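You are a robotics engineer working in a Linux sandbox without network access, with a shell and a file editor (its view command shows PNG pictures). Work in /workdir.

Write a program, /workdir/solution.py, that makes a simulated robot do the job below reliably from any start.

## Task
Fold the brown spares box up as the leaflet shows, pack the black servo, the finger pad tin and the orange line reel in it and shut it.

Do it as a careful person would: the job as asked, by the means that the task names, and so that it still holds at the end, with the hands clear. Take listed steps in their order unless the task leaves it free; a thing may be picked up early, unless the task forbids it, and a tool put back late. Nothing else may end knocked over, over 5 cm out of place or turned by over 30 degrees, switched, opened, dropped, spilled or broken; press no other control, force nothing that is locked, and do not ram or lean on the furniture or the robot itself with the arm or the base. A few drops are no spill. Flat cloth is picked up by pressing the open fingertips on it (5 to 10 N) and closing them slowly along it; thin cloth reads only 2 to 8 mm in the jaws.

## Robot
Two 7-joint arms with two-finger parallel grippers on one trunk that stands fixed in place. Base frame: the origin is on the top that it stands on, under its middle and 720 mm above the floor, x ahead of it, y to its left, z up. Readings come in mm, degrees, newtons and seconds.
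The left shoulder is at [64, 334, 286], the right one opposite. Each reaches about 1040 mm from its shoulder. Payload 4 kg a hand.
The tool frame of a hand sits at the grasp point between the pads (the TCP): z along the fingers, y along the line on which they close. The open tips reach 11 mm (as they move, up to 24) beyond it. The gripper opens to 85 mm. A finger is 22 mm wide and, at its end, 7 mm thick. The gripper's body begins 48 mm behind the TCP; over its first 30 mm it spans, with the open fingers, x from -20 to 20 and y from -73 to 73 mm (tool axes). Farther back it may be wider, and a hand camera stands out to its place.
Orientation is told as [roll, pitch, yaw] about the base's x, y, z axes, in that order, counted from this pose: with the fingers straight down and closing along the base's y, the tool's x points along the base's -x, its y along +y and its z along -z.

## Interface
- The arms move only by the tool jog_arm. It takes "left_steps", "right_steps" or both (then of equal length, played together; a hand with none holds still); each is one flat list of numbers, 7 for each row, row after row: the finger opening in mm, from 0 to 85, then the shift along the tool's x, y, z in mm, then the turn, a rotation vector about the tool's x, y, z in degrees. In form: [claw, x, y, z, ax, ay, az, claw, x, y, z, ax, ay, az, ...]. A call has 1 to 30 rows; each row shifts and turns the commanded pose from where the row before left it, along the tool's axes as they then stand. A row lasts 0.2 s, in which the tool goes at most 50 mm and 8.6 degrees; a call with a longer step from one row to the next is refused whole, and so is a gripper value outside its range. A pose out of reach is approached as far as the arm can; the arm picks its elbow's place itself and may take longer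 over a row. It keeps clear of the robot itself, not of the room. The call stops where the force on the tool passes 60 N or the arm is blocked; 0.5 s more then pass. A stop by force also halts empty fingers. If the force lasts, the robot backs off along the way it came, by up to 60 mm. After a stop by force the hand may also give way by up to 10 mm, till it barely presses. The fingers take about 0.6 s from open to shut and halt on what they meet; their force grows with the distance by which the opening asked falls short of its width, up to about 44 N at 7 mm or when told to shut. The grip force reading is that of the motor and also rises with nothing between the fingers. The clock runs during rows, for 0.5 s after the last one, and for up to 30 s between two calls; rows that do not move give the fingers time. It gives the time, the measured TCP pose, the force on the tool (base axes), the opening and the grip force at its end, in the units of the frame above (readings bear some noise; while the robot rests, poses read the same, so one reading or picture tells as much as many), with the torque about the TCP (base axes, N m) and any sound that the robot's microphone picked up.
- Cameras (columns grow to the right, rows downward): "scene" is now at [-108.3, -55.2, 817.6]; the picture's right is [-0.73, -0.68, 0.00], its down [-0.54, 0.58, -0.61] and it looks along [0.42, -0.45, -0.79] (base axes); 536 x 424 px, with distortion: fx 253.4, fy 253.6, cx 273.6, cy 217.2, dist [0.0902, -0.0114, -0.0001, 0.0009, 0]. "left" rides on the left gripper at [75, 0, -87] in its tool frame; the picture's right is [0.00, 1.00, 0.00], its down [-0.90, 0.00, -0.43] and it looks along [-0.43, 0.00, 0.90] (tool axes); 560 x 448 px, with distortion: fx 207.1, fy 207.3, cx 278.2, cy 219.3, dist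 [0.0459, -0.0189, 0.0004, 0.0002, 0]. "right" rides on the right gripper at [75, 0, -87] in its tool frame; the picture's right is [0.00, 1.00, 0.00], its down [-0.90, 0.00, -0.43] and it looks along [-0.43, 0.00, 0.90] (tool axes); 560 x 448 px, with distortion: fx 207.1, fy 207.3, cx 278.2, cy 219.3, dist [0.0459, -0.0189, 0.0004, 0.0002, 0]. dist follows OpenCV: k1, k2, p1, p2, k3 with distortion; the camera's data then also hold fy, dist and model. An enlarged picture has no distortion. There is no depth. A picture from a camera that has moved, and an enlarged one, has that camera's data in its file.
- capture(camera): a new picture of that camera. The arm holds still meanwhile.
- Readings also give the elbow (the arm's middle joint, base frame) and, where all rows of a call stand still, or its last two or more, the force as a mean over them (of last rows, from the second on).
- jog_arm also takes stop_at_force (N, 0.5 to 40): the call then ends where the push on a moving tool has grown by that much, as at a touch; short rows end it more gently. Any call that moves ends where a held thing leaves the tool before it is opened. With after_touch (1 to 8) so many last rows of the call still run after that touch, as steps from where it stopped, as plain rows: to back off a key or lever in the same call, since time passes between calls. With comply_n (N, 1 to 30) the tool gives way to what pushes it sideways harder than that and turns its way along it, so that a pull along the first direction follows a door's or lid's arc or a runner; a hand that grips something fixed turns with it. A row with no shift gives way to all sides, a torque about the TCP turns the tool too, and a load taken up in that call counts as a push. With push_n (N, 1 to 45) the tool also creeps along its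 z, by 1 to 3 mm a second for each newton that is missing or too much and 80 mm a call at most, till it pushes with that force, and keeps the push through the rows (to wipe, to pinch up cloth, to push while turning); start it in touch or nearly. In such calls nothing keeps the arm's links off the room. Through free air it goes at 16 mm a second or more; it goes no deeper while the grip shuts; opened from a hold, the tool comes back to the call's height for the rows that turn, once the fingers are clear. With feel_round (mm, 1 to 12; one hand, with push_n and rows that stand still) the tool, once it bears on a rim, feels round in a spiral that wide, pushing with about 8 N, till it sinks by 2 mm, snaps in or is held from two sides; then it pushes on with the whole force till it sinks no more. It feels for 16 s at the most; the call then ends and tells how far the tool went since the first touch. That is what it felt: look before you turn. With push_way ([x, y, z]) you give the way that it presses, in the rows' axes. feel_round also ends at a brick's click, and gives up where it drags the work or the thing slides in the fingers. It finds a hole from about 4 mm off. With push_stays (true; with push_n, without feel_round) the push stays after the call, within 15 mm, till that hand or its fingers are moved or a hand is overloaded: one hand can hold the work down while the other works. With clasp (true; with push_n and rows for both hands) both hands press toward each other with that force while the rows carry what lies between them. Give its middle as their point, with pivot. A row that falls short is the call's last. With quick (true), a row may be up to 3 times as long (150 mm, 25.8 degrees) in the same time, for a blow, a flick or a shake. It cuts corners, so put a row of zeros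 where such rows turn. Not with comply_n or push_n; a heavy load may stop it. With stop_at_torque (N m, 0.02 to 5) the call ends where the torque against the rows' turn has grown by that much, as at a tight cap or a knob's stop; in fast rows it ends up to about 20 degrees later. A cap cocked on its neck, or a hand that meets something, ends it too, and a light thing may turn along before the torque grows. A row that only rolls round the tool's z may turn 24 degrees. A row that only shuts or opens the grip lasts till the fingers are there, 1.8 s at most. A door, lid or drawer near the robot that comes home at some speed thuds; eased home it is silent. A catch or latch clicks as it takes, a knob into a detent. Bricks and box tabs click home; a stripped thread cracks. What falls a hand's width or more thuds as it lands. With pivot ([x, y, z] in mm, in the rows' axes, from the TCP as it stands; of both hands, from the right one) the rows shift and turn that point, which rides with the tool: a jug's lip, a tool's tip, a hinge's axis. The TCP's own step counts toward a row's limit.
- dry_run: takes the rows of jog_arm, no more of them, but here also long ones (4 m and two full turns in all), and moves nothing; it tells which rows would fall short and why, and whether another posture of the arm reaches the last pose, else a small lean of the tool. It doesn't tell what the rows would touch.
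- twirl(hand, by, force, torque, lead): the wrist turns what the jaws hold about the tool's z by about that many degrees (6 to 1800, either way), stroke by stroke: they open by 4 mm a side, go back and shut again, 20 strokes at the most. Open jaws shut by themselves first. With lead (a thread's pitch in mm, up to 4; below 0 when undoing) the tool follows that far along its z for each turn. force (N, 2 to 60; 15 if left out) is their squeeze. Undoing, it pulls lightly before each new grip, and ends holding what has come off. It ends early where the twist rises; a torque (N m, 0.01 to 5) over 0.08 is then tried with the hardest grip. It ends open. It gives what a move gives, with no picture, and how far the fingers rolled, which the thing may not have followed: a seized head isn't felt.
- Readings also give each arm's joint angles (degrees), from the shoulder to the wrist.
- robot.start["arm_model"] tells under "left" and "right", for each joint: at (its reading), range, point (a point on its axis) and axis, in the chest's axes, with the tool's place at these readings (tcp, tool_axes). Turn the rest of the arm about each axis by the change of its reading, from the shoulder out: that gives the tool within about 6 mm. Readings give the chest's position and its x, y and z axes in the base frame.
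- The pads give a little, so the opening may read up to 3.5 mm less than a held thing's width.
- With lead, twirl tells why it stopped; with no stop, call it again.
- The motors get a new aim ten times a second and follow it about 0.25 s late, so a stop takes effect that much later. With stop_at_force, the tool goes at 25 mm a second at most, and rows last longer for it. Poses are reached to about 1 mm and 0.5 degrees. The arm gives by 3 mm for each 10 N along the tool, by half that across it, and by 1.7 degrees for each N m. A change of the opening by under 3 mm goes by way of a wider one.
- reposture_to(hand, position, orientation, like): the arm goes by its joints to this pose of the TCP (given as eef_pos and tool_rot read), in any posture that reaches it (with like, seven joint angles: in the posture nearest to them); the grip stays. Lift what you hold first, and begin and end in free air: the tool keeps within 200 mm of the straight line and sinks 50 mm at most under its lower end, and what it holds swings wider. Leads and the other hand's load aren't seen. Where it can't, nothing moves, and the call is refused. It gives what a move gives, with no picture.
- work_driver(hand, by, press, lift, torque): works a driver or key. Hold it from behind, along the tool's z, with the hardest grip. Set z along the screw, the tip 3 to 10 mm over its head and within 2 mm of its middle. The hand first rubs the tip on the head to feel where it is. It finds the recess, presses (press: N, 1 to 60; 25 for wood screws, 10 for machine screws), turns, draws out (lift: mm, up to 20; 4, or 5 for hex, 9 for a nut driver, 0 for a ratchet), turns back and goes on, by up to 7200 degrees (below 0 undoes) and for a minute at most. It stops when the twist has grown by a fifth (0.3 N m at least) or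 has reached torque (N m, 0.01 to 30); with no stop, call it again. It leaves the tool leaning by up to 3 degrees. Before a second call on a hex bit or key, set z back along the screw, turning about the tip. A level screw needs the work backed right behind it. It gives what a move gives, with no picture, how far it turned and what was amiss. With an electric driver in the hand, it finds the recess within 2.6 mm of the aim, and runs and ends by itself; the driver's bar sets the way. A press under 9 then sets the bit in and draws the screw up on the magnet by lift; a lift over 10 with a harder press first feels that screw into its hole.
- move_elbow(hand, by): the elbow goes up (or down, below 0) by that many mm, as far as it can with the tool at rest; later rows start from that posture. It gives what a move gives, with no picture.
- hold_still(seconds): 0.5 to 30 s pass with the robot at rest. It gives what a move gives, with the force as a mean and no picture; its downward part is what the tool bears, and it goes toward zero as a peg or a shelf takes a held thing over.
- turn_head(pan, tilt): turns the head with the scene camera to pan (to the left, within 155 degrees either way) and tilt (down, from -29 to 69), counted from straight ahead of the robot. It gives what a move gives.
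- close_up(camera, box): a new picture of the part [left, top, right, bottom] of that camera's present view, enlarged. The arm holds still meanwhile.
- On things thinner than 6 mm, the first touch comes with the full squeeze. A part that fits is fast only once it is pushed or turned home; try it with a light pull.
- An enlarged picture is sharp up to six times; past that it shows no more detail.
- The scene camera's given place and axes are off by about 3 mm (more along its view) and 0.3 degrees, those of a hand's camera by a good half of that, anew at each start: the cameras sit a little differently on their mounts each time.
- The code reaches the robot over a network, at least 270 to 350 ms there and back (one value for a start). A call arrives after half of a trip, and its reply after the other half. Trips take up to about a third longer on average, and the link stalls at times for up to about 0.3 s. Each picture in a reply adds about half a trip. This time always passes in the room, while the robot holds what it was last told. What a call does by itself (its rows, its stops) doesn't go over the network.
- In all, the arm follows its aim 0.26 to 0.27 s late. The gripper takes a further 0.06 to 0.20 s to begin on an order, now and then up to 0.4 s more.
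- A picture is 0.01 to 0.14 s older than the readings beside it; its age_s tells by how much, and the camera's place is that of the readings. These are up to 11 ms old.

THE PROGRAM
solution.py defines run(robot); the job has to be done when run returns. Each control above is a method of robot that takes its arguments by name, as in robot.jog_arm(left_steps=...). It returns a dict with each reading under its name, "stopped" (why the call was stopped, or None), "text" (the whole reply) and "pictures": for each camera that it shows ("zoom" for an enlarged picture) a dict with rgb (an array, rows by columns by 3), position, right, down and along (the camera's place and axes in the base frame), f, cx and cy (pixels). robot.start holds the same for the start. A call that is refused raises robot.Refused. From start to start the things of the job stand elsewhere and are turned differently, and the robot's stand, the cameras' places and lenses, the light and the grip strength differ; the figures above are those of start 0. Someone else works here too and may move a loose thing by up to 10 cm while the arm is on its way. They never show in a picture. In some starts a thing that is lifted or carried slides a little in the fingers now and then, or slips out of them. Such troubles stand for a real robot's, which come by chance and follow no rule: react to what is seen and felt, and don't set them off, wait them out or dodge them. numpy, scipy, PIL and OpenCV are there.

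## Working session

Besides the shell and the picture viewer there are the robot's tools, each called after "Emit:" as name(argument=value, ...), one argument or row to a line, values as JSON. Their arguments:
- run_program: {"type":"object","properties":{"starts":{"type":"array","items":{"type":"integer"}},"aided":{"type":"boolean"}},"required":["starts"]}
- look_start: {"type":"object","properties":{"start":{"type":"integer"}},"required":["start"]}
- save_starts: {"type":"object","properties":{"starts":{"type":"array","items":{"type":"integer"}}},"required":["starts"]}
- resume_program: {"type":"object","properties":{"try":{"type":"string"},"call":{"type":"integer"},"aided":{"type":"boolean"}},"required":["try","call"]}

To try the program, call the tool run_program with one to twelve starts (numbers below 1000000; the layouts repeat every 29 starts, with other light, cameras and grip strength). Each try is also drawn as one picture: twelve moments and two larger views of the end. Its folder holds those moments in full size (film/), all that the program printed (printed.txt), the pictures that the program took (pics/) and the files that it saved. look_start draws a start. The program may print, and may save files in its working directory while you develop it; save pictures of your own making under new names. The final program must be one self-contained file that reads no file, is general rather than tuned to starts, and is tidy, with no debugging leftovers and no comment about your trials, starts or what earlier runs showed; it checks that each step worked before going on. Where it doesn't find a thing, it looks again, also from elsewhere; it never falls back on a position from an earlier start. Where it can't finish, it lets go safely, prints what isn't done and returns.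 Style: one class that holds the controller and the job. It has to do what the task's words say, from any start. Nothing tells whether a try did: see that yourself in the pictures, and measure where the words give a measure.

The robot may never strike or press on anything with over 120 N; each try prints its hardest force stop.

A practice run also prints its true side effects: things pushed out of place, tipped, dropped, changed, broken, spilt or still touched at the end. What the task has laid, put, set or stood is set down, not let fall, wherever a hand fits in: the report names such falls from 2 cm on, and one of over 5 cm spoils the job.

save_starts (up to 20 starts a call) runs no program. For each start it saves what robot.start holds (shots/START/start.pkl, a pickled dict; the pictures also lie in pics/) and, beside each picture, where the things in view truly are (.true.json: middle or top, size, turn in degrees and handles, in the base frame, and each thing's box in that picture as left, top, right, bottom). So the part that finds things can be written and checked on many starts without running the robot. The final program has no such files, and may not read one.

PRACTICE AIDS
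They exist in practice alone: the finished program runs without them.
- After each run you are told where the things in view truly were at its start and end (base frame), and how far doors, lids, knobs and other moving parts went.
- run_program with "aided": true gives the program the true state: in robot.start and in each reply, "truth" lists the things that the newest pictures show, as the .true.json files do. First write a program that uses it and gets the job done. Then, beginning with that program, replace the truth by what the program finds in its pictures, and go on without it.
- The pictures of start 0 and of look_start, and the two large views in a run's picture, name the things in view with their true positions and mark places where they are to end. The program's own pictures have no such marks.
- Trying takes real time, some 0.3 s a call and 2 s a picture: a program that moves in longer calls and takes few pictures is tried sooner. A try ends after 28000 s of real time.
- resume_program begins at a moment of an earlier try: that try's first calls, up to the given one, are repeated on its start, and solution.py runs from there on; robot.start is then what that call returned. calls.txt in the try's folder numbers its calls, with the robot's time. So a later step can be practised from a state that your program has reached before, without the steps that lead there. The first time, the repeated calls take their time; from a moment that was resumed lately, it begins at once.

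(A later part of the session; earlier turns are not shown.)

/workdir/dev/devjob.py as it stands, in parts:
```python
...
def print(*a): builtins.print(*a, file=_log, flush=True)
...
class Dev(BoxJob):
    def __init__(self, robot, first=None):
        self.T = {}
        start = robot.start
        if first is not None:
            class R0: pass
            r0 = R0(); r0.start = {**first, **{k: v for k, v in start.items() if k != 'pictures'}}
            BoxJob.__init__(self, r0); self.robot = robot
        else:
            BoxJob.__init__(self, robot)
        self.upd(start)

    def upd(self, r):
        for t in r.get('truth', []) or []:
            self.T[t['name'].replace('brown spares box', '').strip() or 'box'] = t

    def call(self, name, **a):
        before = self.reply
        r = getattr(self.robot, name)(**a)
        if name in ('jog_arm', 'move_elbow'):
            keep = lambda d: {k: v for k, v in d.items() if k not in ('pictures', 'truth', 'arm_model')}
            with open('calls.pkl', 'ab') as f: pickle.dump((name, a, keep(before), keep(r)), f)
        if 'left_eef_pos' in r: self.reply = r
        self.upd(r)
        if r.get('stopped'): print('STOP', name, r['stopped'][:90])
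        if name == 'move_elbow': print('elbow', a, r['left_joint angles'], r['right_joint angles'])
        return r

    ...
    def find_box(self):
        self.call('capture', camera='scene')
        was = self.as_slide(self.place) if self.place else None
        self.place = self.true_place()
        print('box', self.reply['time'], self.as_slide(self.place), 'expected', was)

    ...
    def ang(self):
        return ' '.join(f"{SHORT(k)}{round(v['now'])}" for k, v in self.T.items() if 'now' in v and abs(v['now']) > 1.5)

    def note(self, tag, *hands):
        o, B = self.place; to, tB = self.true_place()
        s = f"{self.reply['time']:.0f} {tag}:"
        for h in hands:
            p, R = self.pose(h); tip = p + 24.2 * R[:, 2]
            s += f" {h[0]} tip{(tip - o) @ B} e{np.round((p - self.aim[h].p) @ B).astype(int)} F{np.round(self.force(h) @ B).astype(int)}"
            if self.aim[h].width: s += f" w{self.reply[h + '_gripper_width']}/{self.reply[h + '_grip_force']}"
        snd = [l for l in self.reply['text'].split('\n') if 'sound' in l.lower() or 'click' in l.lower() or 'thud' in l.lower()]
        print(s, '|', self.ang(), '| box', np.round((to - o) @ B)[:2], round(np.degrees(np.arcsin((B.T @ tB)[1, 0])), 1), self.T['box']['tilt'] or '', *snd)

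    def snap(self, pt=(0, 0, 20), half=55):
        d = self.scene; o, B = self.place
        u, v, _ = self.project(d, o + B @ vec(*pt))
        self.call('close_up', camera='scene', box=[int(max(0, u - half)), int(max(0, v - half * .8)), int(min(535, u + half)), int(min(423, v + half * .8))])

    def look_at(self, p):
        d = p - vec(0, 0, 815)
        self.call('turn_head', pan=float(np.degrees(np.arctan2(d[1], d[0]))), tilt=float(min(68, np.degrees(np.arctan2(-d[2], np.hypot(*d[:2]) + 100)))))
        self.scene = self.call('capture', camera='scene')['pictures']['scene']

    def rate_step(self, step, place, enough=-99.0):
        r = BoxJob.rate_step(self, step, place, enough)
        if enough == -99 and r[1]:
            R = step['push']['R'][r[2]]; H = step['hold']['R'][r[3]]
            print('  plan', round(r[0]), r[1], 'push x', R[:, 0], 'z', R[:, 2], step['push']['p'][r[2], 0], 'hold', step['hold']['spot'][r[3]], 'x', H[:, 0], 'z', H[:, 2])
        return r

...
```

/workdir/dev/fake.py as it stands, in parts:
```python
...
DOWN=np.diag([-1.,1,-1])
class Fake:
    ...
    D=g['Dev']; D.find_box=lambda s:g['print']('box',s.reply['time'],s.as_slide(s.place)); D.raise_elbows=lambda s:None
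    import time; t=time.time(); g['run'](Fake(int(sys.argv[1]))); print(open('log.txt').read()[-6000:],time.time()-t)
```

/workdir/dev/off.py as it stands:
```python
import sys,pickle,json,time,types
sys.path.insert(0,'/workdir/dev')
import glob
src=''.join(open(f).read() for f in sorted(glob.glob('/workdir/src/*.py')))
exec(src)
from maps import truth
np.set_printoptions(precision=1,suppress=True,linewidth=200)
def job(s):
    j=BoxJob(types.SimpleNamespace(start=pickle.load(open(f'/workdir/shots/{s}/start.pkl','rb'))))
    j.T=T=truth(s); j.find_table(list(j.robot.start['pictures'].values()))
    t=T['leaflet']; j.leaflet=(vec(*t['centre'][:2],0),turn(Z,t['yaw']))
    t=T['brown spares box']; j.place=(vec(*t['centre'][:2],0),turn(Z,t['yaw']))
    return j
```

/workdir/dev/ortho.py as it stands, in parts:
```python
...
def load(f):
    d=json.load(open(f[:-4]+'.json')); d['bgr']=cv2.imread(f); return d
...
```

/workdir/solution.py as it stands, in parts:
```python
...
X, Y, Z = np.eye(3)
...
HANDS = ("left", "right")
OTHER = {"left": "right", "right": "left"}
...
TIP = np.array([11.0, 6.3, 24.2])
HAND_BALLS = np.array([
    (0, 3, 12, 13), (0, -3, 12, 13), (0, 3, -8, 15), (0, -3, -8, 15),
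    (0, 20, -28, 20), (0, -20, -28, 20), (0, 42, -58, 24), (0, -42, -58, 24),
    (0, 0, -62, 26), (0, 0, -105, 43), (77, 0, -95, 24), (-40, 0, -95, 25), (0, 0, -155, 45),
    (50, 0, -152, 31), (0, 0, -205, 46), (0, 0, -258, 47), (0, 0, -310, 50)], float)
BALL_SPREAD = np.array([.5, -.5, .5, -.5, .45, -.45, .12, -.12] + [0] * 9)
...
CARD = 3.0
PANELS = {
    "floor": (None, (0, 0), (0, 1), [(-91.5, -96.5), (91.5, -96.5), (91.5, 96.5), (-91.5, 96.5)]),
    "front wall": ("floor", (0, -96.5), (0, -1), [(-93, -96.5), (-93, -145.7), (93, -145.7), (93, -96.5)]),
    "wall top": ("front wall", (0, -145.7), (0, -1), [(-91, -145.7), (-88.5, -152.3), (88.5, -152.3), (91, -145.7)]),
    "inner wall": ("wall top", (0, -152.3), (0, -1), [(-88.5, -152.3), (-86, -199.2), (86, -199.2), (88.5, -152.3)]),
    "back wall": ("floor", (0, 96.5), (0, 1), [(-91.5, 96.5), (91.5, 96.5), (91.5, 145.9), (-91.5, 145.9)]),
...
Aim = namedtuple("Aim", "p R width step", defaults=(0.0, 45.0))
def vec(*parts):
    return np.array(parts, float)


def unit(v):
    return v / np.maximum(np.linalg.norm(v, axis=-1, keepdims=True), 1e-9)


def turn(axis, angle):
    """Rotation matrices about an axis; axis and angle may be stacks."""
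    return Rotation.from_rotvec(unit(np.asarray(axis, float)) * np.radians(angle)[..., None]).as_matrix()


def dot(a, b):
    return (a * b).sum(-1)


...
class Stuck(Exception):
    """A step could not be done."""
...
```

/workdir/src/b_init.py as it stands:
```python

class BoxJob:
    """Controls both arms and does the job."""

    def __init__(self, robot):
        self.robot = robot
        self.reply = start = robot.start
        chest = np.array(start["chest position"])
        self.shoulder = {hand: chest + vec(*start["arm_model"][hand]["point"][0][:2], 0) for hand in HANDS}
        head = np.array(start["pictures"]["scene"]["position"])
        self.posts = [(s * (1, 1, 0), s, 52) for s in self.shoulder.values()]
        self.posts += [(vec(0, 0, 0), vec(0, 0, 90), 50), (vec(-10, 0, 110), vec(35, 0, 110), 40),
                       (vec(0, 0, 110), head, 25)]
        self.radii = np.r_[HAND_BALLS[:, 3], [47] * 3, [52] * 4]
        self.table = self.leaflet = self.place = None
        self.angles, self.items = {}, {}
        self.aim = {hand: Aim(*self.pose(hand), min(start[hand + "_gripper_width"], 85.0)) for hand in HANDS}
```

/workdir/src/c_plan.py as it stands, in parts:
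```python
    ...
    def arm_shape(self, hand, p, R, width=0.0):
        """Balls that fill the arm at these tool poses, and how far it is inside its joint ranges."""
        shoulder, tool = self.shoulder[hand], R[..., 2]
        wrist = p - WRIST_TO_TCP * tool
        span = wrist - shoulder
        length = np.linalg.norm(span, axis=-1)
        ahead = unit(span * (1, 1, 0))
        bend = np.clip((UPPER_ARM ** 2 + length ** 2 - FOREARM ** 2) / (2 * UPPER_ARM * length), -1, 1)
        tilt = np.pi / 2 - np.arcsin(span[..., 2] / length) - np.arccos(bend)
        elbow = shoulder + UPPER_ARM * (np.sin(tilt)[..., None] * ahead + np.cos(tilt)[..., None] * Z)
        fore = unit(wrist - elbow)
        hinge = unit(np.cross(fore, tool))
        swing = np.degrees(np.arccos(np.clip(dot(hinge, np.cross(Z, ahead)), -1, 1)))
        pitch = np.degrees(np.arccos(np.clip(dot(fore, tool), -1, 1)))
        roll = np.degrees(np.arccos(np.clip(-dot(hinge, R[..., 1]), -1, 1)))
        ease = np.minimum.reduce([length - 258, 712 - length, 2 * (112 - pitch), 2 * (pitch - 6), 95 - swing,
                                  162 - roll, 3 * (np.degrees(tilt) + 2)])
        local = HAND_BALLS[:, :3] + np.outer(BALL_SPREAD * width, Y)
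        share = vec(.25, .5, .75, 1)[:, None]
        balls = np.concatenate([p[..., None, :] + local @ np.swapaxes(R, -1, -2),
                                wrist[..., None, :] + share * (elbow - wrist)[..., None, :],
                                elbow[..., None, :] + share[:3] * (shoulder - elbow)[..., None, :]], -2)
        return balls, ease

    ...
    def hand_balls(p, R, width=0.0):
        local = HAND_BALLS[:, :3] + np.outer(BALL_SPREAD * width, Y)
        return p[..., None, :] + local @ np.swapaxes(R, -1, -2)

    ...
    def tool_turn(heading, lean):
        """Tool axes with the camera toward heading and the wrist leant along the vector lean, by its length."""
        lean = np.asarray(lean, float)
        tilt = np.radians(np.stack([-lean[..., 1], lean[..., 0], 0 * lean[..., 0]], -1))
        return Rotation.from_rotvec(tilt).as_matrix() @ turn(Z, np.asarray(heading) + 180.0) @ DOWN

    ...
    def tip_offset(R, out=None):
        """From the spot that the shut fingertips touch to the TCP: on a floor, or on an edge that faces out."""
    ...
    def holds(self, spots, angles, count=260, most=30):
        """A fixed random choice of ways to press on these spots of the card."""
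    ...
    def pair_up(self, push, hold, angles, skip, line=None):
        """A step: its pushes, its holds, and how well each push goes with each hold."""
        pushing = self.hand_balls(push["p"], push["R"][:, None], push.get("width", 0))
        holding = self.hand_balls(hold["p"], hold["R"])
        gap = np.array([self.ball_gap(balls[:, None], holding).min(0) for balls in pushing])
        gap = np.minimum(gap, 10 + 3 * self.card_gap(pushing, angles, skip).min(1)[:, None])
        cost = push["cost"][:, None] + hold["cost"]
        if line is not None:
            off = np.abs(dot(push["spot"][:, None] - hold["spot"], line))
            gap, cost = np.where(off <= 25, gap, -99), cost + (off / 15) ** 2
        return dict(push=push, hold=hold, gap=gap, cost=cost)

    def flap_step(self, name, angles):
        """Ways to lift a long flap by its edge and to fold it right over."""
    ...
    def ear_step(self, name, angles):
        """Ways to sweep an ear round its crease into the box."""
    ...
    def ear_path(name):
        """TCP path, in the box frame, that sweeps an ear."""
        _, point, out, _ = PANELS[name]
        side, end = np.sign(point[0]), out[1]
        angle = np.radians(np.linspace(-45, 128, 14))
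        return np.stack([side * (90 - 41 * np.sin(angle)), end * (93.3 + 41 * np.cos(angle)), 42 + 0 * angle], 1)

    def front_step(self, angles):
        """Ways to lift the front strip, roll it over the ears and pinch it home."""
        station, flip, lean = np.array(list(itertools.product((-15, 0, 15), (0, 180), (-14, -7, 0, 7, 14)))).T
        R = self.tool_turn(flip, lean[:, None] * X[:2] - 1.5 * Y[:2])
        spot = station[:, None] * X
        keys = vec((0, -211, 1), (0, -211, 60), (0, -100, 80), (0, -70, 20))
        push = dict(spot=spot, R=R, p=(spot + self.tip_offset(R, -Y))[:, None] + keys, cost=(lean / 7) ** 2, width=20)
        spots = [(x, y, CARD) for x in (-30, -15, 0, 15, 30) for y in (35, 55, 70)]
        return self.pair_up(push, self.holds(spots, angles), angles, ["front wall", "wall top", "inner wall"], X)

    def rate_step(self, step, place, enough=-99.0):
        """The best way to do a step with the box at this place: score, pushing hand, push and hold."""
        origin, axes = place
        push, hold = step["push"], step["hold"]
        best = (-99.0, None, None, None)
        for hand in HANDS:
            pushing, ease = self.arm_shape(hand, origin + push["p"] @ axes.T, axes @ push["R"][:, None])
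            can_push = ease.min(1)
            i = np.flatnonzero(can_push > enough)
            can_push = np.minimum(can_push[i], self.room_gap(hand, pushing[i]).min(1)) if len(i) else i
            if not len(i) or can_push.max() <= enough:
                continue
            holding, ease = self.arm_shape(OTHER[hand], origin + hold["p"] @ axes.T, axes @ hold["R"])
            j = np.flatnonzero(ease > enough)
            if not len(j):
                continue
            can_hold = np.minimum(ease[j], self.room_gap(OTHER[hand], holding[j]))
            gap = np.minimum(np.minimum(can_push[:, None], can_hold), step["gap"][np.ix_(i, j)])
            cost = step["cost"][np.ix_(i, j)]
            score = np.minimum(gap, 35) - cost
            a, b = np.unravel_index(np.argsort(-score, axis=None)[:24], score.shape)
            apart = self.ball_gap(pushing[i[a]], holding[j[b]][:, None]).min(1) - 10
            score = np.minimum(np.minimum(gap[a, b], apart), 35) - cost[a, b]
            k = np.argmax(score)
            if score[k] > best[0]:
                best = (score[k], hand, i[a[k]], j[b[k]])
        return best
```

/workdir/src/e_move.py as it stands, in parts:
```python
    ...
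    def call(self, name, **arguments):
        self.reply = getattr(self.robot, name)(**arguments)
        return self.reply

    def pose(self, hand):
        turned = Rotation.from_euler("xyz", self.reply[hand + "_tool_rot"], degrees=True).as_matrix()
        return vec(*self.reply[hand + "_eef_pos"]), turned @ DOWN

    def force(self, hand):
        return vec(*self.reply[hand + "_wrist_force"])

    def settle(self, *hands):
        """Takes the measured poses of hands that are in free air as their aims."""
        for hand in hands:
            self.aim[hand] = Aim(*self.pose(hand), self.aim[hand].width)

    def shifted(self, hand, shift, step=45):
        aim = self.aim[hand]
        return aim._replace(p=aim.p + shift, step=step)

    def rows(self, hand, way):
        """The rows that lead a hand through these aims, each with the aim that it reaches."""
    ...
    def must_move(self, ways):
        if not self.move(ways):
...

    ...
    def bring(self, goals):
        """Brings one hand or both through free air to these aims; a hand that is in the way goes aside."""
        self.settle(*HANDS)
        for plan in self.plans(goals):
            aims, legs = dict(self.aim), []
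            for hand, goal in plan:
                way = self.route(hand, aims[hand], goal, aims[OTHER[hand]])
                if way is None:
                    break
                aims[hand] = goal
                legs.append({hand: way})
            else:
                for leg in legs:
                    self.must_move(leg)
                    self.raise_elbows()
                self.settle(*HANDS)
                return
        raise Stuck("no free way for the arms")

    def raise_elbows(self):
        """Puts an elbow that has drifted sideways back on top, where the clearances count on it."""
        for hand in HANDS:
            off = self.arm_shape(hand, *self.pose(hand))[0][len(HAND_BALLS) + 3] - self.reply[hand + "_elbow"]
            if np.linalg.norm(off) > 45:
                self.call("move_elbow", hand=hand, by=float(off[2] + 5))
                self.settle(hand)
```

```bash
cd /workdir
python - <<'E'
s=open('/workdir/src/e_move.py').read()
s=s.replace('''        """Takes the measured poses of hands that are in free air as their aims."""''','''        """After a move that was cut short, takes the measured poses as the aims."""''')
s=s.replace('''        self.settle(*HANDS)
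        for plan in self.plans''','''        for plan in self.plans''')
s=s.replace('''                    self.raise_elbows()
                self.settle(*HANDS)
''','''                    self.raise_elbows()
''')
s=s.replace('''            if np.linalg.norm(off) > 45:
                self.call("move_elbow", hand=hand, by=float(off[2] + 5))
                self.settle(hand)
''','''            if np.linalg.norm(off) > 90:
                self.call("move_elbow", hand=hand, by=float(off[2] + 30))
''')
s=s.replace('''    def shifted(''','''    def chain(self, hand, angles):
        """The TCP, the tool's axes, the joints' places and the Jacobian at these joint angles."""
        model = self.arm_model[hand]
        R, shift, points, axes = np.eye(3), self.chest, [], []
        for angle, at, point, axis in zip(angles, model["at"], np.array(model["point"]), np.array(model["axis"])):
            points.append(R @ point + shift)
            axes.append(R @ unit(axis))
            R = R @ turn(axis, angle - at)
            shift = points[-1] - R @ point
        p = R @ model["tcp"] + shift
        return p, R @ np.transpose(model["tool_axes"]), np.array(points), np.r_[np.cross(axes, p - points).T, np.transpose(axes)]

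    def give(self, hand):
        """The matrix that tells how far a hand yields, where it now is, to a force on it."""
        _, R, _, J = self.chain(hand, self.reply[hand + "_joint angles"])
        return 1e-6 * J[:3] @ J[:3].T + .16 * np.eye(3) + .12 * np.outer(R[:, 2], R[:, 2])

    def shifted(''')
open('/workdir/src/e_move.py','w').write(s)
s=open('/workdir/src/b_init.py').read()
s=s.replace('''        chest = np.array(start["chest position"])
''','''        self.chest, self.arm_model = np.array(start["chest position"]), start["arm_model"]
''').replace('hand: chest + vec(*start["arm_model"][hand]','hand: self.chest + vec(*self.arm_model[hand]')
open('/workdir/src/b_init.py','w').write(s)
s=open('/workdir/src/c_plan.py').read()
s=s.replace('''        angle = np.radians(np.linspace(-45, 128, 14))
        return np.stack([side * (90 - 41 * np.sin(angle)), end * (93.3 + 41 * np.cos(angle)), 42 + 0 * angle], 1)''','''        angle = np.radians(np.linspace(-62, 128, 14))
        radius = np.interp(angle, (-1, .3), (50, 40))
        return np.stack([side * (99 - radius * np.sin(angle)), end * (93.3 + radius * np.cos(angle)), 56 + 0 * angle], 1)''')
a=s.index("    def front_step"); b=s.index("    def rate_step")
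s=s[:a]+'''    def front_step(self, angles):
        """Ways to lift the front strip, roll it over the ears, turn the hand and pinch it home."""
        station, flip, twist, lean = np.array(list(itertools.product(
            (-15, 0, 15), (-90, 90), (-90, 90), (-14, -7, 0, 7, 14)))).T
        headings = flip[:, None] + twist[:, None] * (0, 0, 0, .5, 1, 1)
        leans = np.repeat(lean, 6)[:, None] * X[:2] - Y[:2]
        R = self.tool_turn(headings.ravel(), leans).reshape(-1, 6, 3, 3)
        spot = station[:, None] * X
        keys = vec((0, -222, 1), (0, -222, 60), (0, -72, 56), (0, -72, 56), (0, -72, 56), (0, -90, 15))
        push = dict(spot=spot, R=R, p=spot[:, None] + self.tip_offset(R) + keys, cost=(lean / 7) ** 2,
                    width=vec(0, 0, 0, 0, 50, 50))
        spots = [(x, y, CARD) for x in (-30, -15, 0, 15, 30) for y in (45, 60, 75)]
        return self.pair_up(push, self.holds(spots, angles), angles, ["front wall", "wall top", "inner wall"], X)

'''+s[b:]
s=s.replace('''        pushing = self.hand_balls(push["p"], push["R"][:, None], push.get("width", 0))
''','''        if push["R"].ndim == 3:
            push["R"] = np.repeat(push["R"][:, None], push["p"].shape[1], 1)
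        pushing = self.hand_balls(push["p"], push["R"], push.get("width", 0))
''')
s=s.replace('''axes @ push["R"][:, None])''','''axes @ push["R"], push.get("width", 0))''')
s=s.replace('''        local = HAND_BALLS[:, :3] + np.outer(BALL_SPREAD * width, Y)
        share''','''        share''').replace('''[p[..., None, :] + local @ np.swapaxes(R, -1, -2),''','''[self.hand_balls(p, R, width),''')
s=s.replace('''HAND_BALLS[:, :3] + np.outer(BALL_SPREAD * width, Y)''','''HAND_BALLS[:, :3] + np.multiply.outer(width, np.outer(BALL_SPREAD, Y))''')
open('/workdir/src/c_plan.py','w').write(s)
E
cat > src/h_fold.py <<'E'

    # ------------------------------------------------------------------ folding

    def take_up(self, step, first):
        """Chooses how to do a step here and brings both hands over it."""
        score, hand, i, j = self.rate_step(step, self.place)
        if hand is None or score < -15:
            raise Stuck("the hands cannot both reach the card")
        origin, axes = self.place
        push, hold = step["push"], step["hold"]
        R, held = axes @ push["R"][i], Aim(origin + axes @ hold["p"][j], axes @ hold["R"][j])
        self.bring({hand: Aim(origin + axes @ push["p"][i, first], R[first]), OTHER[hand]: held._replace(p=held.p + 65 * Z)})
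        return hand, R, origin + axes @ push.get("spot", push["p"][:, 0])[i], held

    def loaded(self, hand, aim, force, step=5):
        """The aim at which a hand that stands at this aim's pose bears that force."""
        return aim._replace(p=aim.p - self.give(hand) @ force, step=step)

    def press(self, hand, held, force):
        """The aims that bring a hand down on the card with that force."""
        return [held._replace(p=held.p + 6 * Z, step=30), self.loaded(hand, held, force * Z, 6)]

    def lift_off(self, first, second):
        """Lifts one hand clear, then the other."""
        ways = {hand: [self.aim[hand]._replace(p=self.pose(hand)[0] * (1, 1, 0) + z * Z, step=step)
                       for z, step in ((self.pose(hand)[0][2] + 10, 14), (max(100, self.aim[hand].p[2] + 20), 25))]
                for hand in (first, second)}
        ways[second] = [self.aim[second]] * len(self.rows(first, ways[first])) + ways[second]
        self.must_move(ways)

    def pry(self, hand, held, crease, R, out, depth, angle, squeeze):
        """Sets the fingertips against a flap's edge and lifts it by friction; gives the crease as it was felt."""
        holder = OTHER[hand]

        def at(r, z, force, step=45):
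            return self.loaded(hand, Aim(crease + r * out + z * Z, R), force, step)

        self.must_move({holder: self.press(holder, held, 38),
                        hand: [at(depth + 11, 8, 0 * Z, 25), at(depth + 9, 0, 4 * Z, 4)]})
        self.note("down", hand, holder)
        crease[2] = self.pose(hand)[0][2] if self.force(hand)[2] > 1.5 else crease[2]
        brace = self.loaded(holder, held, 38 * Z - .6 * squeeze * out, 3)
        self.must_move({hand: [at(depth, 0, 3 * Z + out, 4), at(depth, 0, 2 * Z + squeeze * out, 3)],
                        holder: [self.aim[holder]] * 3 + [brace]})
        self.note("push", hand, holder)
        crease += (dot(self.pose(hand)[0] - crease, out) - depth) * out
        way = []
        for a in np.radians(np.arange(0, angle + 1, 3)):
            radial, across = np.cos(a) * out + np.sin(a) * Z, np.sin(a) * out - np.cos(a) * Z
            way.append(at(depth * np.cos(a), depth * np.sin(a), squeeze * radial + min(24 * a, 5) * across))
        self.must_move({hand: way})
        self.note("pried", hand, holder)
        return dot(self.force(hand), out) > .35 * squeeze

    def fold_flap(self, name, most):
        """Pries a flap up, gets behind its edge and pushes it over as far as most."""
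        step = self.flap_step(name, self.angles)
        hand, R, spot, held = self.take_up(step, 1)
        holder, R, depth, out = OTHER[hand], R[0], step["depth"], self.place[1] @ vec(*PANELS[name][2], 0)
        crease = spot + self.tip_offset(R, out)

        def at(r, z, force=0 * Z, speed=45):
            return self.loaded(hand, Aim(crease + r * out + z * Z, R), force, speed)

        self.pry(hand, held, crease, R, out, depth, 36, 18)
        way = [at(depth + 6, .55 * depth, speed=8), at(depth + 6, 3, speed=12), at(depth - 2, 2, 12 * out, 4)]
        for a in np.radians(np.arange(20, 91, 7)):
            way.append(at(depth * np.cos(a), 2 + min(depth * (np.sin(a) - .26), depth - 17), max(12 - 5 * a, 6) * out))
        self.must_move({hand: way, holder: [self.loaded(holder, held, 38 * Z - 5 * out, 2)]})
        self.note("upright", hand, holder)
        radius = depth - 13
        for part in (np.linspace(100, 125, 3), np.linspace(135, most, 4)):
            way = [at(radius * np.cos(a) + 1.5 * np.sin(a), radius * np.sin(a) + 1.5 - 1.5 * np.cos(a),
                  9 * (np.sin(a) * out - np.cos(a) * Z)) for a in np.radians(part)]
            self.must_move({hand: way})
            self.note("over", hand, holder)
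        self.lift_off(hand, holder)
        self.angles[name] = .6 * (most - 20)
        self.note("done", hand, holder)

    def sweep_ear(self, name):
        step = self.ear_step(name, self.angles)
        hand, R, _, held = self.take_up(step, 0)
        path = self.place[0] + self.ear_path(name) @ self.place[1].T
        self.must_move({OTHER[hand]: self.press(OTHER[hand], held, 18),
                        hand: [Aim(path[0], R[0], 0, 12)] + [Aim(p, R[0]) for p in path[1:]]})
        self.note("swept", hand, OTHER[hand])
        self.lift_off(hand, OTHER[hand])
        self.angles[name] = 78
        self.note("done", hand, OTHER[hand])

    def roll_front(self):
        step = self.front_step(self.angles)
        hand, R, spot, held = self.take_up(step, 1)
        holder, out = OTHER[hand], -self.place[1][:, 1]
        crease = spot + 149 * out + self.tip_offset(R[0], out)

        def at(y, z, force=0 * Z, speed=45):
            return self.loaded(hand, Aim(crease - (149 + y) * out + z * Z, R[0]), force, speed)

        self.pry(hand, held, crease, R[0], out, 50.2, 45, 14)
        self.must_move({hand: [at(-205, 32, speed=8), at(-205, 3, speed=12)], holder: [self.loaded(holder, held, 38 * Z - 4 * out, 2)]})
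        self.note("seat", hand, holder)
        for y, z, f in ((-197, 2, 9), (-188, 20, 8), (-168, 48, 5), (-140, 68, 4), (-110, 74, 4), (-85, 72, 8), (-66, 62, 6), (-60, 54, 3)):
            self.must_move({hand: [at(y, z, f * out, 6)]})
            self.note(f"roll {y} {z}", hand, holder)
        self.snap((0, -90, 30))
        base = spot + self.tip_offset(R[-1]) + dot(crease - spot - 149 * out - self.tip_offset(R[0], out), out) * out

        def pinch(y, z, width, speed=45):
            return Aim(base - y * out + (z + self.reach(width) - TIP[2]) * Z, R[-1], width, speed)

        self.must_move({hand: [pinch(-70, 55, 0)]})
        self.note("turned", hand, holder)
        self.must_move({hand: [pinch(-70 - w / 2 + w / 10, 55, w) for w in np.linspace(0, 60, 6)] + [pinch(-94, 55, 60)] * 2})
        self.note("open", hand, holder)
        self.snap((0, -90, 30))
        for y, z, w in ((-94, 42, 60), (-94, 30, 60), (-94, 20, 54), (-94, 14, 40), (-94, 12, 24), (-94, 12, 14), (-94, 12, 4)):
            self.must_move({hand: [pinch(y, z, w, 4), pinch(y, z, w)]})
            self.note(f"pinch {z} {w}", hand, holder)
        self.snap((0, -90, 30))
        self.must_move({hand: [pinch(-94, 12, 40)] * 3})
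        self.note("let go", hand, holder)
        self.lift_off(hand, holder)
        self.angles.update({"front wall": 90, "wall top": 90, "inner wall": 90, "left side": 90, "right side": 90})
        self.note("done", hand, holder)

    @staticmethod
    def reach(width):
        """How far the fingertips stand beyond the TCP at this opening."""
        return np.sqrt(57.5 ** 2 - (width / 2 - 5.5) ** 2) - 33
E
python - <<'E'
s=open('/workdir/dev/devjob.py').read()
s=s.replace("R = step['push']['R'][r[2]];","R = step['push']['R'][r[2], 0];")
s=s.replace('''        self.upd(r)
        if r.get''','''        self.upd(r); self.ncall += 1
        if r.get''').replace('''        before = self.reply
''','''        before = self.reply
        with open('states.pkl', 'ab') as f:
            pickle.dump((self.ncall, {k: ({h: tuple(x) for h, x in v.items()} if k == 'aim' else {a: b for a, b in v.items() if a != 'masks'} | {'rgb': np.zeros((424, 536, 0))} if k == 'scene' else v) for k, v in self.__dict__.items() if k not in ('robot', 'reply', 'cache')}), f)
''')
a=s.index("    def __init__"); b=s.index("    def upd")
s=s[:a]+'''    def __init__(self, robot):
        self.T = {}; self.ncall = 0
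        if 'STATE' in globals():
            import base64
            self.__dict__.update(pickle.loads(base64.b64decode(STATE))); self.robot = robot; self.reply = robot.start
            self.aim = {h: Aim(*x) for h, x in self.aim.items()}; self.cache = {}
        else:
            BoxJob.__init__(self, robot)
        self.upd(robot.start)

'''+s[b:]
s=s.replace('''        print(s, '|', self.ang()''','''        print(self.ncall, s, '|', self.ang()''').replace("print('box', self.reply['time'],","print(self.ncall, 'box', self.reply['time'],")
s=s.replace("print('elbow', a, r['left_joint angles'], r['right_joint angles'])","print('elbow', a['hand'], round(a['by']), before[a['hand'] + '_joint angles'][2], r[a['hand'] + '_joint angles'][2])")
open('/workdir/dev/devjob.py','w').write(s)
E
cat > dev/mk.sh <<'E'
#!/bin/bash
# mk.sh eN [run call] : build experiment (with the state saved after that call of that run)
cd /workdir; cat src/*.py dev/devjob.py dev/$1.py > solution.py
if [ -n "$2" ]; then python - $2 $3 >> solution.py <<'P'
import sys,glob,pickle,base64
f=open(glob.glob(f'/workdir/runs/{sys.argv[1]}*')[0]+'/states.pkl','rb')
while 1:
    n,s=pickle.load(f)
    if n==int(sys.argv[2]): break
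print('STATE =',repr(base64.b64encode(pickle.dumps(s))))
P
fi
python -m py_compile solution.py
E
grep -n "" runs/021*/calls.txt | sed -n '66,76p'
cat > /tmp/t3.py <<'E'
# build a state for run 021
import sys; sys.path.insert(0,'dev')
from off import *
from calls import C
j=job(17)
lines=open('runs/021_start17/calls.txt').read().split('\n')
N=[int(l.split()[0]) for l in lines if l.startswith(tuple('0123456789')) and '148.8 s' in l][0]
cmd={}
for h in HANDS: cmd[h]=list(j.pose(h))+[85]
for name,a,b,r in C:
    if r['time']>148.8: break
    for h in HANDS:
        if h+'_steps' in a:
            p,R,w=cmd[h]
            for x in np.reshape(a[h+'_steps'],(-1,7)): p=p+R@x[1:4]; R=R@Rotation.from_rotvec(np.radians(x[4:])).as_matrix(); w=x[0]
            cmd[h]=[p,R,w]
d={k:v for k,v in j.__dict__.items() if k not in('robot','reply','T')}; d['aim']={h:tuple(v) for h,v in cmd.items()}; d['ncall']=N; d['T']={}
d['items']={'black servo':(vec(91,-174,0),-64),'finger pad tin':(vec(176,-212,0),79),'orange line reel':(vec(329,-328,0),180)}
pickle.dump((N,d),open('runs/021_start17/states.pkl','wb')); print(N)
E
python /tmp/t3.py
```

```text
66:66 144.1 s jog_arm
67:67 145.9 s jog_arm
68:68 146.9 s jog_arm
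69:69 148.8 s jog_arm
70:70 149.1 s capture
71:71 153.7 s jog_arm
72:72 155.2 s move_elbow
73:73 159.6 s jog_arm
74:74 161.8 s jog_arm
75:75 163.0 s jog_arm
76:76 165.2 s jog_arm
69
```

```bash
cd /workdir; cat > dev/e9.py <<'E'
def run(robot):
    j = Dev(robot)
    try:
        j.look_at(vec(400, -50, 0)); j.find_box()
        for n in ('right side', 'left side'):
            j.fold_flap(n, 150); j.find_box()
        j.snap()
        for n in ('right front ear', 'left front ear', 'right back ear', 'left back ear'):
            j.sweep_ear(n)
        j.snap(); j.find_box()
        j.roll_front(); j.snap()
    except Exception:
        print(traceback.format_exc())
E
cat >> dev/fake.py <<'E'
E
python - <<'E'
s=open('/workdir/dev/fake.py').read()
s=s.replace("    import time; t=time.time(); g['run'](Fake(int(sys.argv[1])));","""    F=Fake(int(sys.argv[1]))
    if 'STATE' in g:
        import base64; st=pickle.loads(base64.b64decode(g['STATE']))
        for h,(p,R,*_) in st['aim'].items():
            for d in (F.r,F.start): d[h+'_eef_pos']=list(p); d[h+'_tool_rot']=list(Rot.from_matrix(R@DOWN).as_euler('xyz',degrees=True))
        if len(sys.argv)>2: x,y,a=eval(sys.argv[2]); st['place']=(np.array([x,y,0.]),Rot.from_euler('z',a,degrees=True).as_matrix()); g['STATE']=base64.b64encode(pickle.dumps(st))
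    import time; t=time.time(); g['run'](F);""")
open('/workdir/dev/fake.py','w').write(s)
E
dev/mk.sh e9 021 69; python dev/fake.py 17 "423,-94,40.3" | grep 'plan\|Err\|Stuck\|line\|^ *[0-9.]*$'
```

```text
  plan 22 left push x [-1. -0. -0.] z [ 0.  -0.2 -1. ] [-164.1   65.    26.2] hold [63.5 60.   3. ] x [ 1.   0.  -0.1] z [-0.1  0.2 -1. ]
  plan 7 left push x [-1.  -0.  -0.2] z [ 0.2 -0.2 -0.9] [ 143.1 -116.8  101. ] hold [-45.  70.   3.] x [ 0.7 -0.7  0.3] z [ 0.2 -0.2 -1. ]
  plan 35 right push x [-0. -1.  0.] z [ 0.  0. -1.] [-143.1 -116.8  101. ] hold [ 0. 70.  3.] x [ 0.7 -0.7 -0. ] z [-0.  0. -1.]
  plan 23 left push x [-1.   0.  -0.2] z [ 0.2  0.2 -0.9] [143.1 116.8 101. ] hold [  0. -70.   3.] x [-0.7 -0.7 -0.3] z [ 0.2  0.2 -1. ]
  plan 33 left push x [-0. -1.  0.] z [ 0.  0. -1.] [-143.1  116.8  101. ] hold [ 45. -35.   3.] x [-0.   1.   0.3] z [ 0.   0.3 -1. ]
  plan 27 right push x [ 0. -1. -0.] z [ 0.1  0.  -1. ] [ -17.9 -222.4   26. ] hold [ 0. 75.  3.] x [ 0.7 -0.7  0.1] z [ 0.  -0.1 -1. ]
 7.482479810714722
```

Emit:
resume_program(
  try="021_start17",
  call=69,
  aided=true,
)

```text
start 17: the program ran to its end; ended at 317 s after 67 calls; force stops 0; side effects: kit box is still touched; kit box inner is still touched; picture: runs/022_start17/film.png
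truly, at the start (base frame, mm): brown spares box middle [259.0, 289.0, 2.0], turned 17.0 degrees; black servo middle [91.0, -174.0, 10.0], turned -64.0 degrees; brown spares box inside top [258.0, 291.0, 3.0], turned 17.0 degrees; finger pad tin middle [96.0, 142.0, 10.0], turned 12.0 degrees; orange line reel middle [238.0, -94.0, 10.0], turned 108.0 degrees; leaflet middle [530.0, 357.0, 133.0], turned -88.0 degrees; brown spares box right lid wing middle [288.0, 551.0, 2.0], turned to 0.0 degrees (shut 90.0, open 0.0); brown spares box inner wall middle [311.0, 121.0, 2.0], turned to 0.0 degrees (shut 90.0, open 0.0); brown spares box right back ear middle [333.0, 439.0, 2.0], turned to 0.0 degrees (shut 90.0, open 0.0); brown spares box wall top middle [303.0, 147.0, 2.0], turned to -0.0 degrees (shut 90.0, open 0.0); brown spares box front wall middle [295.0, 173.0, 2.0], turned to -0.0 degrees (shut 90.0, open 0.0); brown spares box right front ear middle [406.0, 207.0, 2.0], turned to -0.0 degrees (shut 90.0, open 0.0); brown spares box left front ear middle [185.0, 138.0, 2.0], turned to -0.0 degrees (shut 90.0, open 0.0); brown spares box right side middle [370.0, 324.0, 2.0], turned to 0.0 degrees (shut 90.0, open 0.0); brown spares box lid middle [188.0, 516.0, 2.0], turned to 0.0 degrees (shut 90.0, open 0.0); brown spares box back wall middle [223.0, 405.0, 2.0], turned to -0.0 degrees (shut 90.0, open 0.0)
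truly, at the end (base frame, mm): brown spares box middle [420.0, -96.0, 2.0], turned 38.0 degrees; black servo middle [91.0, -174.0, 10.0], turned -64.0 degrees; brown spares box inside top [419.0, -95.0, 3.0], turned 38.0 degrees; finger pad tin middle [177.0, -212.0, 10.0], turned 78.0 degrees; orange line reel middle [329.0, -330.0, 10.0], turned -180.0 degrees; brown spares box inner wall middle [471.0, -163.0, 56.0], turned to 22.2 degrees (shut 90.0, open 0.0); brown spares box wall top middle [488.0, -183.0, 50.0], turned to 76.5 degrees (shut 90.0, open 0.0); brown spares box front wall middle [484.0, -179.0, 25.0], turned to 69.9 degrees (shut 90.0, open 0.0); brown spares box back wall middle [345.0, -1.0, 2.0], turned to 0.2 degrees (shut 90.0, open 0.0); brown spares box left front ear middle [422.0, -207.0, 30.0], turned to 98.8 degrees (shut 90.0, open 0.0); brown spares box right front ear middle [527.0, -127.0, 30.0], turned to 95.2 degrees (shut 90.0, open 0.0); brown spares box left back ear middle [304.0, -59.0, 29.0], turned to 73.8 degrees (shut 90.0, open 0.0); brown spares box right back ear middle [412.0, 25.0, 29.0], turned to 73.8 degrees (shut 90.0, open 0.0); brown spares box left side middle [345.0, -155.0, 26.0], turned to 81.9 degrees (shut 90.0, open 0.0); brown spares box right side middle [494.0, -38.0, 26.0], turned to 82.8 degrees (shut 90.0, open 0.0); brown spares box lid middle [274.0, 91.0, 2.0], turned to -0.2 degrees (shut 90.0, open 0.0)
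truly, parts that move: brown spares box right lid wing turns from 90 (shut) to 0 (open) degrees: 0 at the start, 0 to 1 on the way, 0.9 at the end; brown spares box inner wall turns from 90 (shut) to 0 (open) degrees: 0 at the start, 0 to 27.2 on the way, 22.2 at the end; brown spares box right back ear turns from 90 (shut) to 0 (open) degrees: 0 at the start, -14.3 to 144.6 on the way, 73.8 at the end; brown spares box wall top turns from 90 (shut) to 0 (open) degrees: -0 at the start, -0 to 77.2 on the way, 76.5 at the end; brown spares box front wall turns from 90 (shut) to 0 (open) degrees: -0 at the start, -0.1 to 94.5 on the way, 69.9 at the end; brown spares box right front ear turns from 90 (shut) to 0 (open) degrees: -0 at the start, -14.3 to 146.4 on the way, 95.2 at the end; brown spares box left front ear turns from 90 (shut) to 0 (open) degrees: -0 at the start, -12.9 to 144 on the way, 98.8 at the end; brown spares box right side turns from 90 (shut) to 0 (open) degrees: 0 at the start, 0 to 142.2 on the way, 82.8 at the end
```

```bash
cd /workdir; cat $(ls -d runs/*|tail -1)/log.txt
```

```text
72 box 150.1 [369.7 -31.   38. ] expected [234.1 370.3  17. ]
  plan 24 right push x [ 1.  0. -0.] z [-0.   0.2 -1. ] [164.1  55.   26.2] hold [-63.5  60.    3. ] x [-1.  -0.  -0.2] z [ 0.2 -0.3 -0.9]
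75 162 down: r tip[160.8  59.3   0.7] e[ 1 -1  2] F[0 0 5] l tip[-63.9  58.3   4.5] e[-3 -8 19] F[ 0 -2 33] |  | box [0. 0.] 0.0 
76 165 push: r tip[150.7  60.2   0.6] e[ 9 -1  6] F[11  0  7] l tip[-64.   58.2   4.5] e[-11  -9  19] F[-8 -4 31] |  | box [0. 0.] 0.0 
77 168 pried: r tip[142.7  60.2  26.8] e[13 -1  6] F[18  1  5] l tip[-64.3  58.3   4.5] e[-11  -9  19] F[-9 -4 32] | RS32 | box [-1.  1.] 0.0 
78 173 upright: r tip[100.8  59.8  35. ] e[ 3 -1  2] F[5 0 1] l tip[-64.3  58.5   4.5] e[-6 -9 18] F[-4 -3 31] | RS93 | box [-1.  1.] 0.0 
79 175 over: r tip[77.5 60.  29. ] e[1 0 1] F[4 0 1] l tip[-64.3  58.5   4.5] e[-6 -9 18] F[-3 -4 32] | RS133 | box [-1.  1.] 0.0 
80 176 over: r tip[73.2 59.9 24.6] e[7 0 8] F[ 7  0 12] l tip[-64.4  58.6   4.5] e[-7 -9 18] F[-4 -2 32] | RBE-14 RS142 RFE-14 | box [-1.  1.] 0.0 
81 180 done: r tip[70.1 57.6 73.4] e[-3 -2 -3] F[0 1 0] l tip[-63.8  59.9  74.4] e[ 0  0 -3] F[0 1 0] | RBE-5 RS75 RFE-5 | box [-0.  3.] 0.0 
82 box 179.9 [367.7 -29.   38. ] expected [369.7 -31.   38. ]
  plan 21 left push x [-1. -0. -0.] z [ 0.  -0.2 -1. ] [-164.1   65.    26.2] hold [63.5 60.   3. ] x [ 1.   0.  -0.1] z [-0.1  0.2 -1. ]
elbow right 45 -29.1 -17.8
86 187 down: l tip[-161.1   60.3    0.7] e[-1  0  2] F[ 0 -1  5] r tip[59.7 58.9  3.7] e[ 3 -1 18] F[-8 -1 39] | RBE-5 RS75 RFE-5 | box [1. 0.] 0.0 
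87 190 push: l tip[-150.2   60.3    0.7] e[-12   0   3] F[-14   4   5] r tip[60.  59.   3.5] e[10 -2 20] F[ 0 -2 38] | RBE-5 RS75 RFE-5 | box [1. 0.] 0.0 
88 193 pried: l tip[-141.1   61.1   25.7] e[-14   0   1] F[-15   1   2] r tip[62.2 58.8  3.3] e[12 -2 20] F[ 5  0 34] | LS31 RBE-5 RS75 RFE-5 | box [3. 0.] 0.0 
89 198 upright: l tip[-99.7  59.7  35. ] e[-4  0  1] F[-6 -1  2] r tip[62.5 58.7  3.3] e[ 9 -2 19] F[ 1 -1 35] | LS91 RBE-5 RS75 RFE-5 | box [3. 1.] 0.0 
90 200 over: l tip[-79.5  60.9  31. ] e[-4  0  2] F[-4 -3  2] r tip[62.6 58.8  3.3] e[ 9 -2 19] F[ 0 -1 36] | LS125 RBE-5 RS75 RFE-5 | box [3. 1.] 0.0 
91 202 over: l tip[-71.   61.2  24.1] e[-5  0  7] F[-6  3 13] r tip[62.6 58.8  3.2] e[ 9 -2 19] F[ 1 -1 36] | LS142 LBE-13 RBE-5 RS75 LFE-13 RFE-5 | box [3. 1.] 0.0 
92 204 done: l tip[-72.1  61.6  75.9] e[-1  0  0] F[1 0 0] r tip[61.2 58.2 74.2] e[-1 -1 -3] F[0 0 1] | LS73 LBE-4 RBE-5 RS75 LFE-4 RFE-5 | box [1. 0.] 0.0 
93 box 204.3 [368.7 -28.   38. ] expected [367.7 -29.   38. ]
  plan 10 left push x [-1.  -0.  -0.2] z [ 0.2 -0.2 -0.9] [ 143.1 -116.8  101. ] hold [-45.  70.   3.] x [ 0.7 -0.7  0.3] z [ 0.2 -0.2 -1. ]
98 218 swept: l tip[ 71.9 -73.   32.1] e[-1  1 -1] F[-1 -1  0] r tip[-46.2  68.2   5.3] e[ 1 -1  6] F[-2  2 18] | LS73 LBE-4 RBE-5 RS70 LFE-4 RFE146 | box [0. 0.] 0.0 
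99 220 done: l tip[ 70.5 -72.6  79. ] e[-1  0  2] F[-1  1  0] r tip[-47.   70.2  77. ] e[-1  2  0] F[0 0 0] | LS73 LBE-4 RBE-5 RS66 LFE-4 RFE75 | box [-1. -0.] 0.0 
  plan 34 right push x [-0. -1.  0.] z [ 0.  0. -1.] [-143.1 -116.8  101. ] hold [ 0. 70.  3.] x [ 0.7 -0.7 -0. ] z [-0.  0. -1.]
102 234 swept: r tip[-68.9 -69.6  30.2] e[-1 -1 -2] F[ 1 -1  1] l tip[ 0.4 73.4  2.8] e[1 0 9] F[-1  3 16] | LS70 LBE-4 RBE-5 RS66 LFE144 RFE75 | box [-1. -1.] 0.0 
103 236 done: r tip[-69.9 -71.   74.7] e[-1 -1 -1] F[ 0  0 -1] l tip[ 0.1 76.1 77.4] e[0 3 2] F[0 0 2] | LS65 LBE-4 RBE-5 RS66 LFE74 RFE75 | box [-1. -1.] 0.0 
  plan 24 left push x [-1.   0.  -0.2] z [ 0.2  0.2 -0.9] [143.1 116.8 101. ] hold [  0. -70.   3.] x [-0.7 -0.7 -0.3] z [ 0.2  0.2 -1. ]
106 248 swept: l tip[73.3 75.6 33.5] e[0 2 0] F[0 1 1] r tip[ -1.8 -72.5   5.5] e[ 1 -4  8] F[-3 -2 22] | LS65 LBE-4 RBE145 RS70 LFE74 RFE75 | box [-1. -1.] 0.0 
107 250 done: l tip[71.5 76.5 76.2] e[-2  1 -1] F[0 0 0] r tip[ -3.5 -72.   77. ] e[-2  0  0] F[ 1  0 -1] | LS65 LBE-4 RBE74 RS66 LFE74 RFE75 | box [-1. -0.] 0.0 
  plan 33 left push x [-0. -1.  0.] z [ 0.  0. -1.] [-143.1  116.8  101. ] hold [ 45. -35.   3.] x [-0.   1.   0.3] z [ 0.   0.3 -1. ]
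elbow right 54 -34.7 -14.0
111 267 swept: l tip[-68.4  67.8  31. ] e[-1 -1 -1] F[0 2 1] r tip[ 43.  -36.1   4.8] e[ 1 -2  9] F[-5  0 21] | LS70 LBE144 RBE74 RS66 LFE74 RFE75 | box [-1. -0.] 0.0 
112 269 done: l tip[-71.3  67.5  73.6] e[-3  0 -2] F[1 1 0] r tip[ 42.  -36.   74.2] e[-1  0 -2] F[0 0 0] | LS65 LBE74 RBE74 RS66 LFE74 RFE75 | box [-1. -0.] 0.0 
114 box 269.1 [367.7 -29.   38. ] expected [368.7 -28.   38. ]
  plan 28 right push x [ 0. -1. -0.] z [ 0.1  0.  -1. ] [  -2.9 -222.4   26. ] hold [ 0. 75.  3.] x [ 0.7 -0.7  0.1] z [ 0.  -0.1 -1. ]
elbow right 50 37.7 23.3
118 282 down: r tip[  -0.7 -222.     0.2] e[ 0 -3  2] F[-1  0  6] l tip[-0.2 77.5  2.9] e[ 0 -6 20] F[ 1  0 33] | LS65 LBE74 RBE74 RS66 LFE74 RFE75 | box [0. 0.] 0.0 
119 285 push: r tip[  -0.3 -210.3    0. ] e[ -1 -10   3] F[ -1 -10   6] l tip[-0.1 77.4  2.9] e[ 0 -1 17] F[ 1  8 33] | LS65 LBE74 RBE74 RS66 LFE74 RFE75 | box [0. 0.] 0.0 
120 289 pried: r tip[  -0.2 -197.2   34.7] e[  0 -12   4] F[  1 -13   7] l tip[-0.1 77.5  2.9] e[ 0 -1 17] F[ 2  9 34] | LS65 LBE74 RBE74 RS66 LFE74 WT19 RFE75 IW24 | box [0. 0.] 0.0 
121 291 seat: r tip[   0.3 -216.6    1.1] e[ 0 -1 -2] F[0 0 0] l tip[-0.2 77.5  2.9] e[ 0 -4 18] F[ 2  4 35] | LS65 LBE74 RBE74 RS66 LFE74 WT5 RFE75 IW8 | box [0. 0.] 0.0 
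122 292 roll -197 2: r tip[  -0.4 -208.6    2.2] e[-1 -7  1] F[ 2 -9  1] l tip[-0.2 77.4  2.9] e[ 0 -4 18] F[ 1  5 34] | LS65 LBE74 RBE74 RS66 LFE74 WT6 RFE75 IW9 | box [0. 0.] 0.0 
123 294 roll -188 20: r tip[  -0.5 -200.    21.6] e[-1 -7  2] F[ 2 -8  2] l tip[-0.2 77.5  2.9] e[ 0 -4 18] F[ 1  4 34] | LS65 LBE74 RBE74 RS66 LFE74 WT16 RFE75 IW21 | box [0. 0.] 0.0 
124 296 roll -168 48: r tip[  -0.3 -180.6   46.3] e[ 0 -5 -1] F[ 0 -5  2] l tip[-0.3 77.6  2.9] e[ 0 -4 18] F[ 2  4 34] | LS65 LBE74 RBE74 RS66 FW11 LFE74 WT28 RFE75 IW27 | box [0. 0.] 0.0 
125 298 roll -140 68: r tip[  -0.7 -152.3   66.9] e[-1 -4 -1] F[ 0 -4  1] l tip[-0.3 77.5  2.9] e[ 0 -4 18] F[ 2  5 34] | LS65 LBE74 RBE74 RS66 FW28 LFE74 WT40 RFE75 IW26 | box [0. 0.] 0.0 
126 300 roll -110 74: r tip[   0.  -120.7   73.2] e[ 0 -3 -1] F[ 1 -2  2] l tip[-0.3 77.5  2.9] e[ 0 -4 18] F[ 2  4 34] | LS65 LBE74 RBE74 RS66 FW46 LFE74 WT55 RFE75 IW25 | box [0. 0.] 0.0 
127 302 roll -85 72: r tip[  0.2 -92.6  71.7] e[ 0 -2  0] F[ 0 -2  3] l tip[-0.3 77.5  2.9] e[ 0 -4 18] F[ 2  4 33] | LS66 LBE74 RBE74 RS66 FW67 LFE90 WT58 RFE89 IW24 | box [0. 0.] 0.0 
128 303 roll -66 62: r tip[  0.  -74.2  64.8] e[ 0 -1  3] F[0 1 9] l tip[-0.3 77.5  2.9] e[ 0 -4 18] F[ 2  4 34] | LS69 LBE74 RBE74 RS70 FW83 LFE115 WT58 RFE114 IW24 | box [0. 0.] 0.0 
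129 305 roll -60 54: r tip[  0.3 -67.2  59.4] e[0 1 5] F[-1  5 15] l tip[-0.3 77.5  2.9] e[ 0 -4 18] F[ 1  4 33] | LS74 LBE74 RBE74 RS74 FW90 LFE128 WT58 RFE127 IW25 | box [0. 0.] 0.0 
131 308 turned: r tip[  2.8 -69.4  59.4] e[3 0 3] F[1 2 9] l tip[-0.3 77.3  2.9] e[ 0 -4 18] F[ 1  4 34] | LS74 LBE74 RBE74 RS75 FW89 LFE128 WT59 RFE126 IW25 | box [0. 0.] 0.0 
132 310 open: r tip[  1.7 -92.7  53.7] e[2 1 2] F[1 1 7] w60.9/2.4 l tip[-0.4 77.2  2.9] e[ 0 -4 18] F[ 1  5 33] | LS77 LBE74 RBE74 RS78 FW94 LFE128 WT57 RFE126 IW21 | box [0. 0.] 0.0 
134 313 pinch 42 60: r tip[  2.4 -93.5  38.9] e[2 0 1] F[3 0 4] w63.3/1.8 l tip[-0.4 77.2  2.9] e[ 0 -4 18] F[ 1  3 33] | LS83 LBE74 RBE74 RS83 FW71 LFE104 WT75 RFE100 IW26 | box [0. 0.] 0.0 
135 315 pinch 30 60: r tip[  1.  -94.4  26.1] e[ 1 -1  0] F[2 1 6] w65.0/1.8 l tip[-0.4 77.2  2.9] e[ 0 -4 18] F[ 1  3 34] | LS82 LBE74 RBE74 RS84 FW64 LFE96 WT77 RFE92 IW26 | box [0. 0.] 0.0 
STOP jog_arm stopped in row 4 (right hand): the held thing left the tool; the commanded pose is now the
Traceback (most recent call last):
  File "solution.py", line 1002, in run
    j.roll_front(); j.snap()
    ~~~~~~~~~~~~^^
  File "solution.py", line 888, in roll_front
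    self.must_move({hand: [pinch(y, z, w, 4), pinch(y, z, w)]})
    ~~~~~~~~~~~~~~^^^^^^^^^^^^^^^^^^^^^^^^^^^^^^^^^^^^^^^^^^^^^
  File "solution.py", line 453, in must_move
    raise Stuck(f"a move ended early ({self.reply['stopped'] or 'out of reach'})")
<run_path>.Stuck: a move ended early (stopped in row 4 (right hand): the held thing left the tool; the commanded pose is now the measured one)
```

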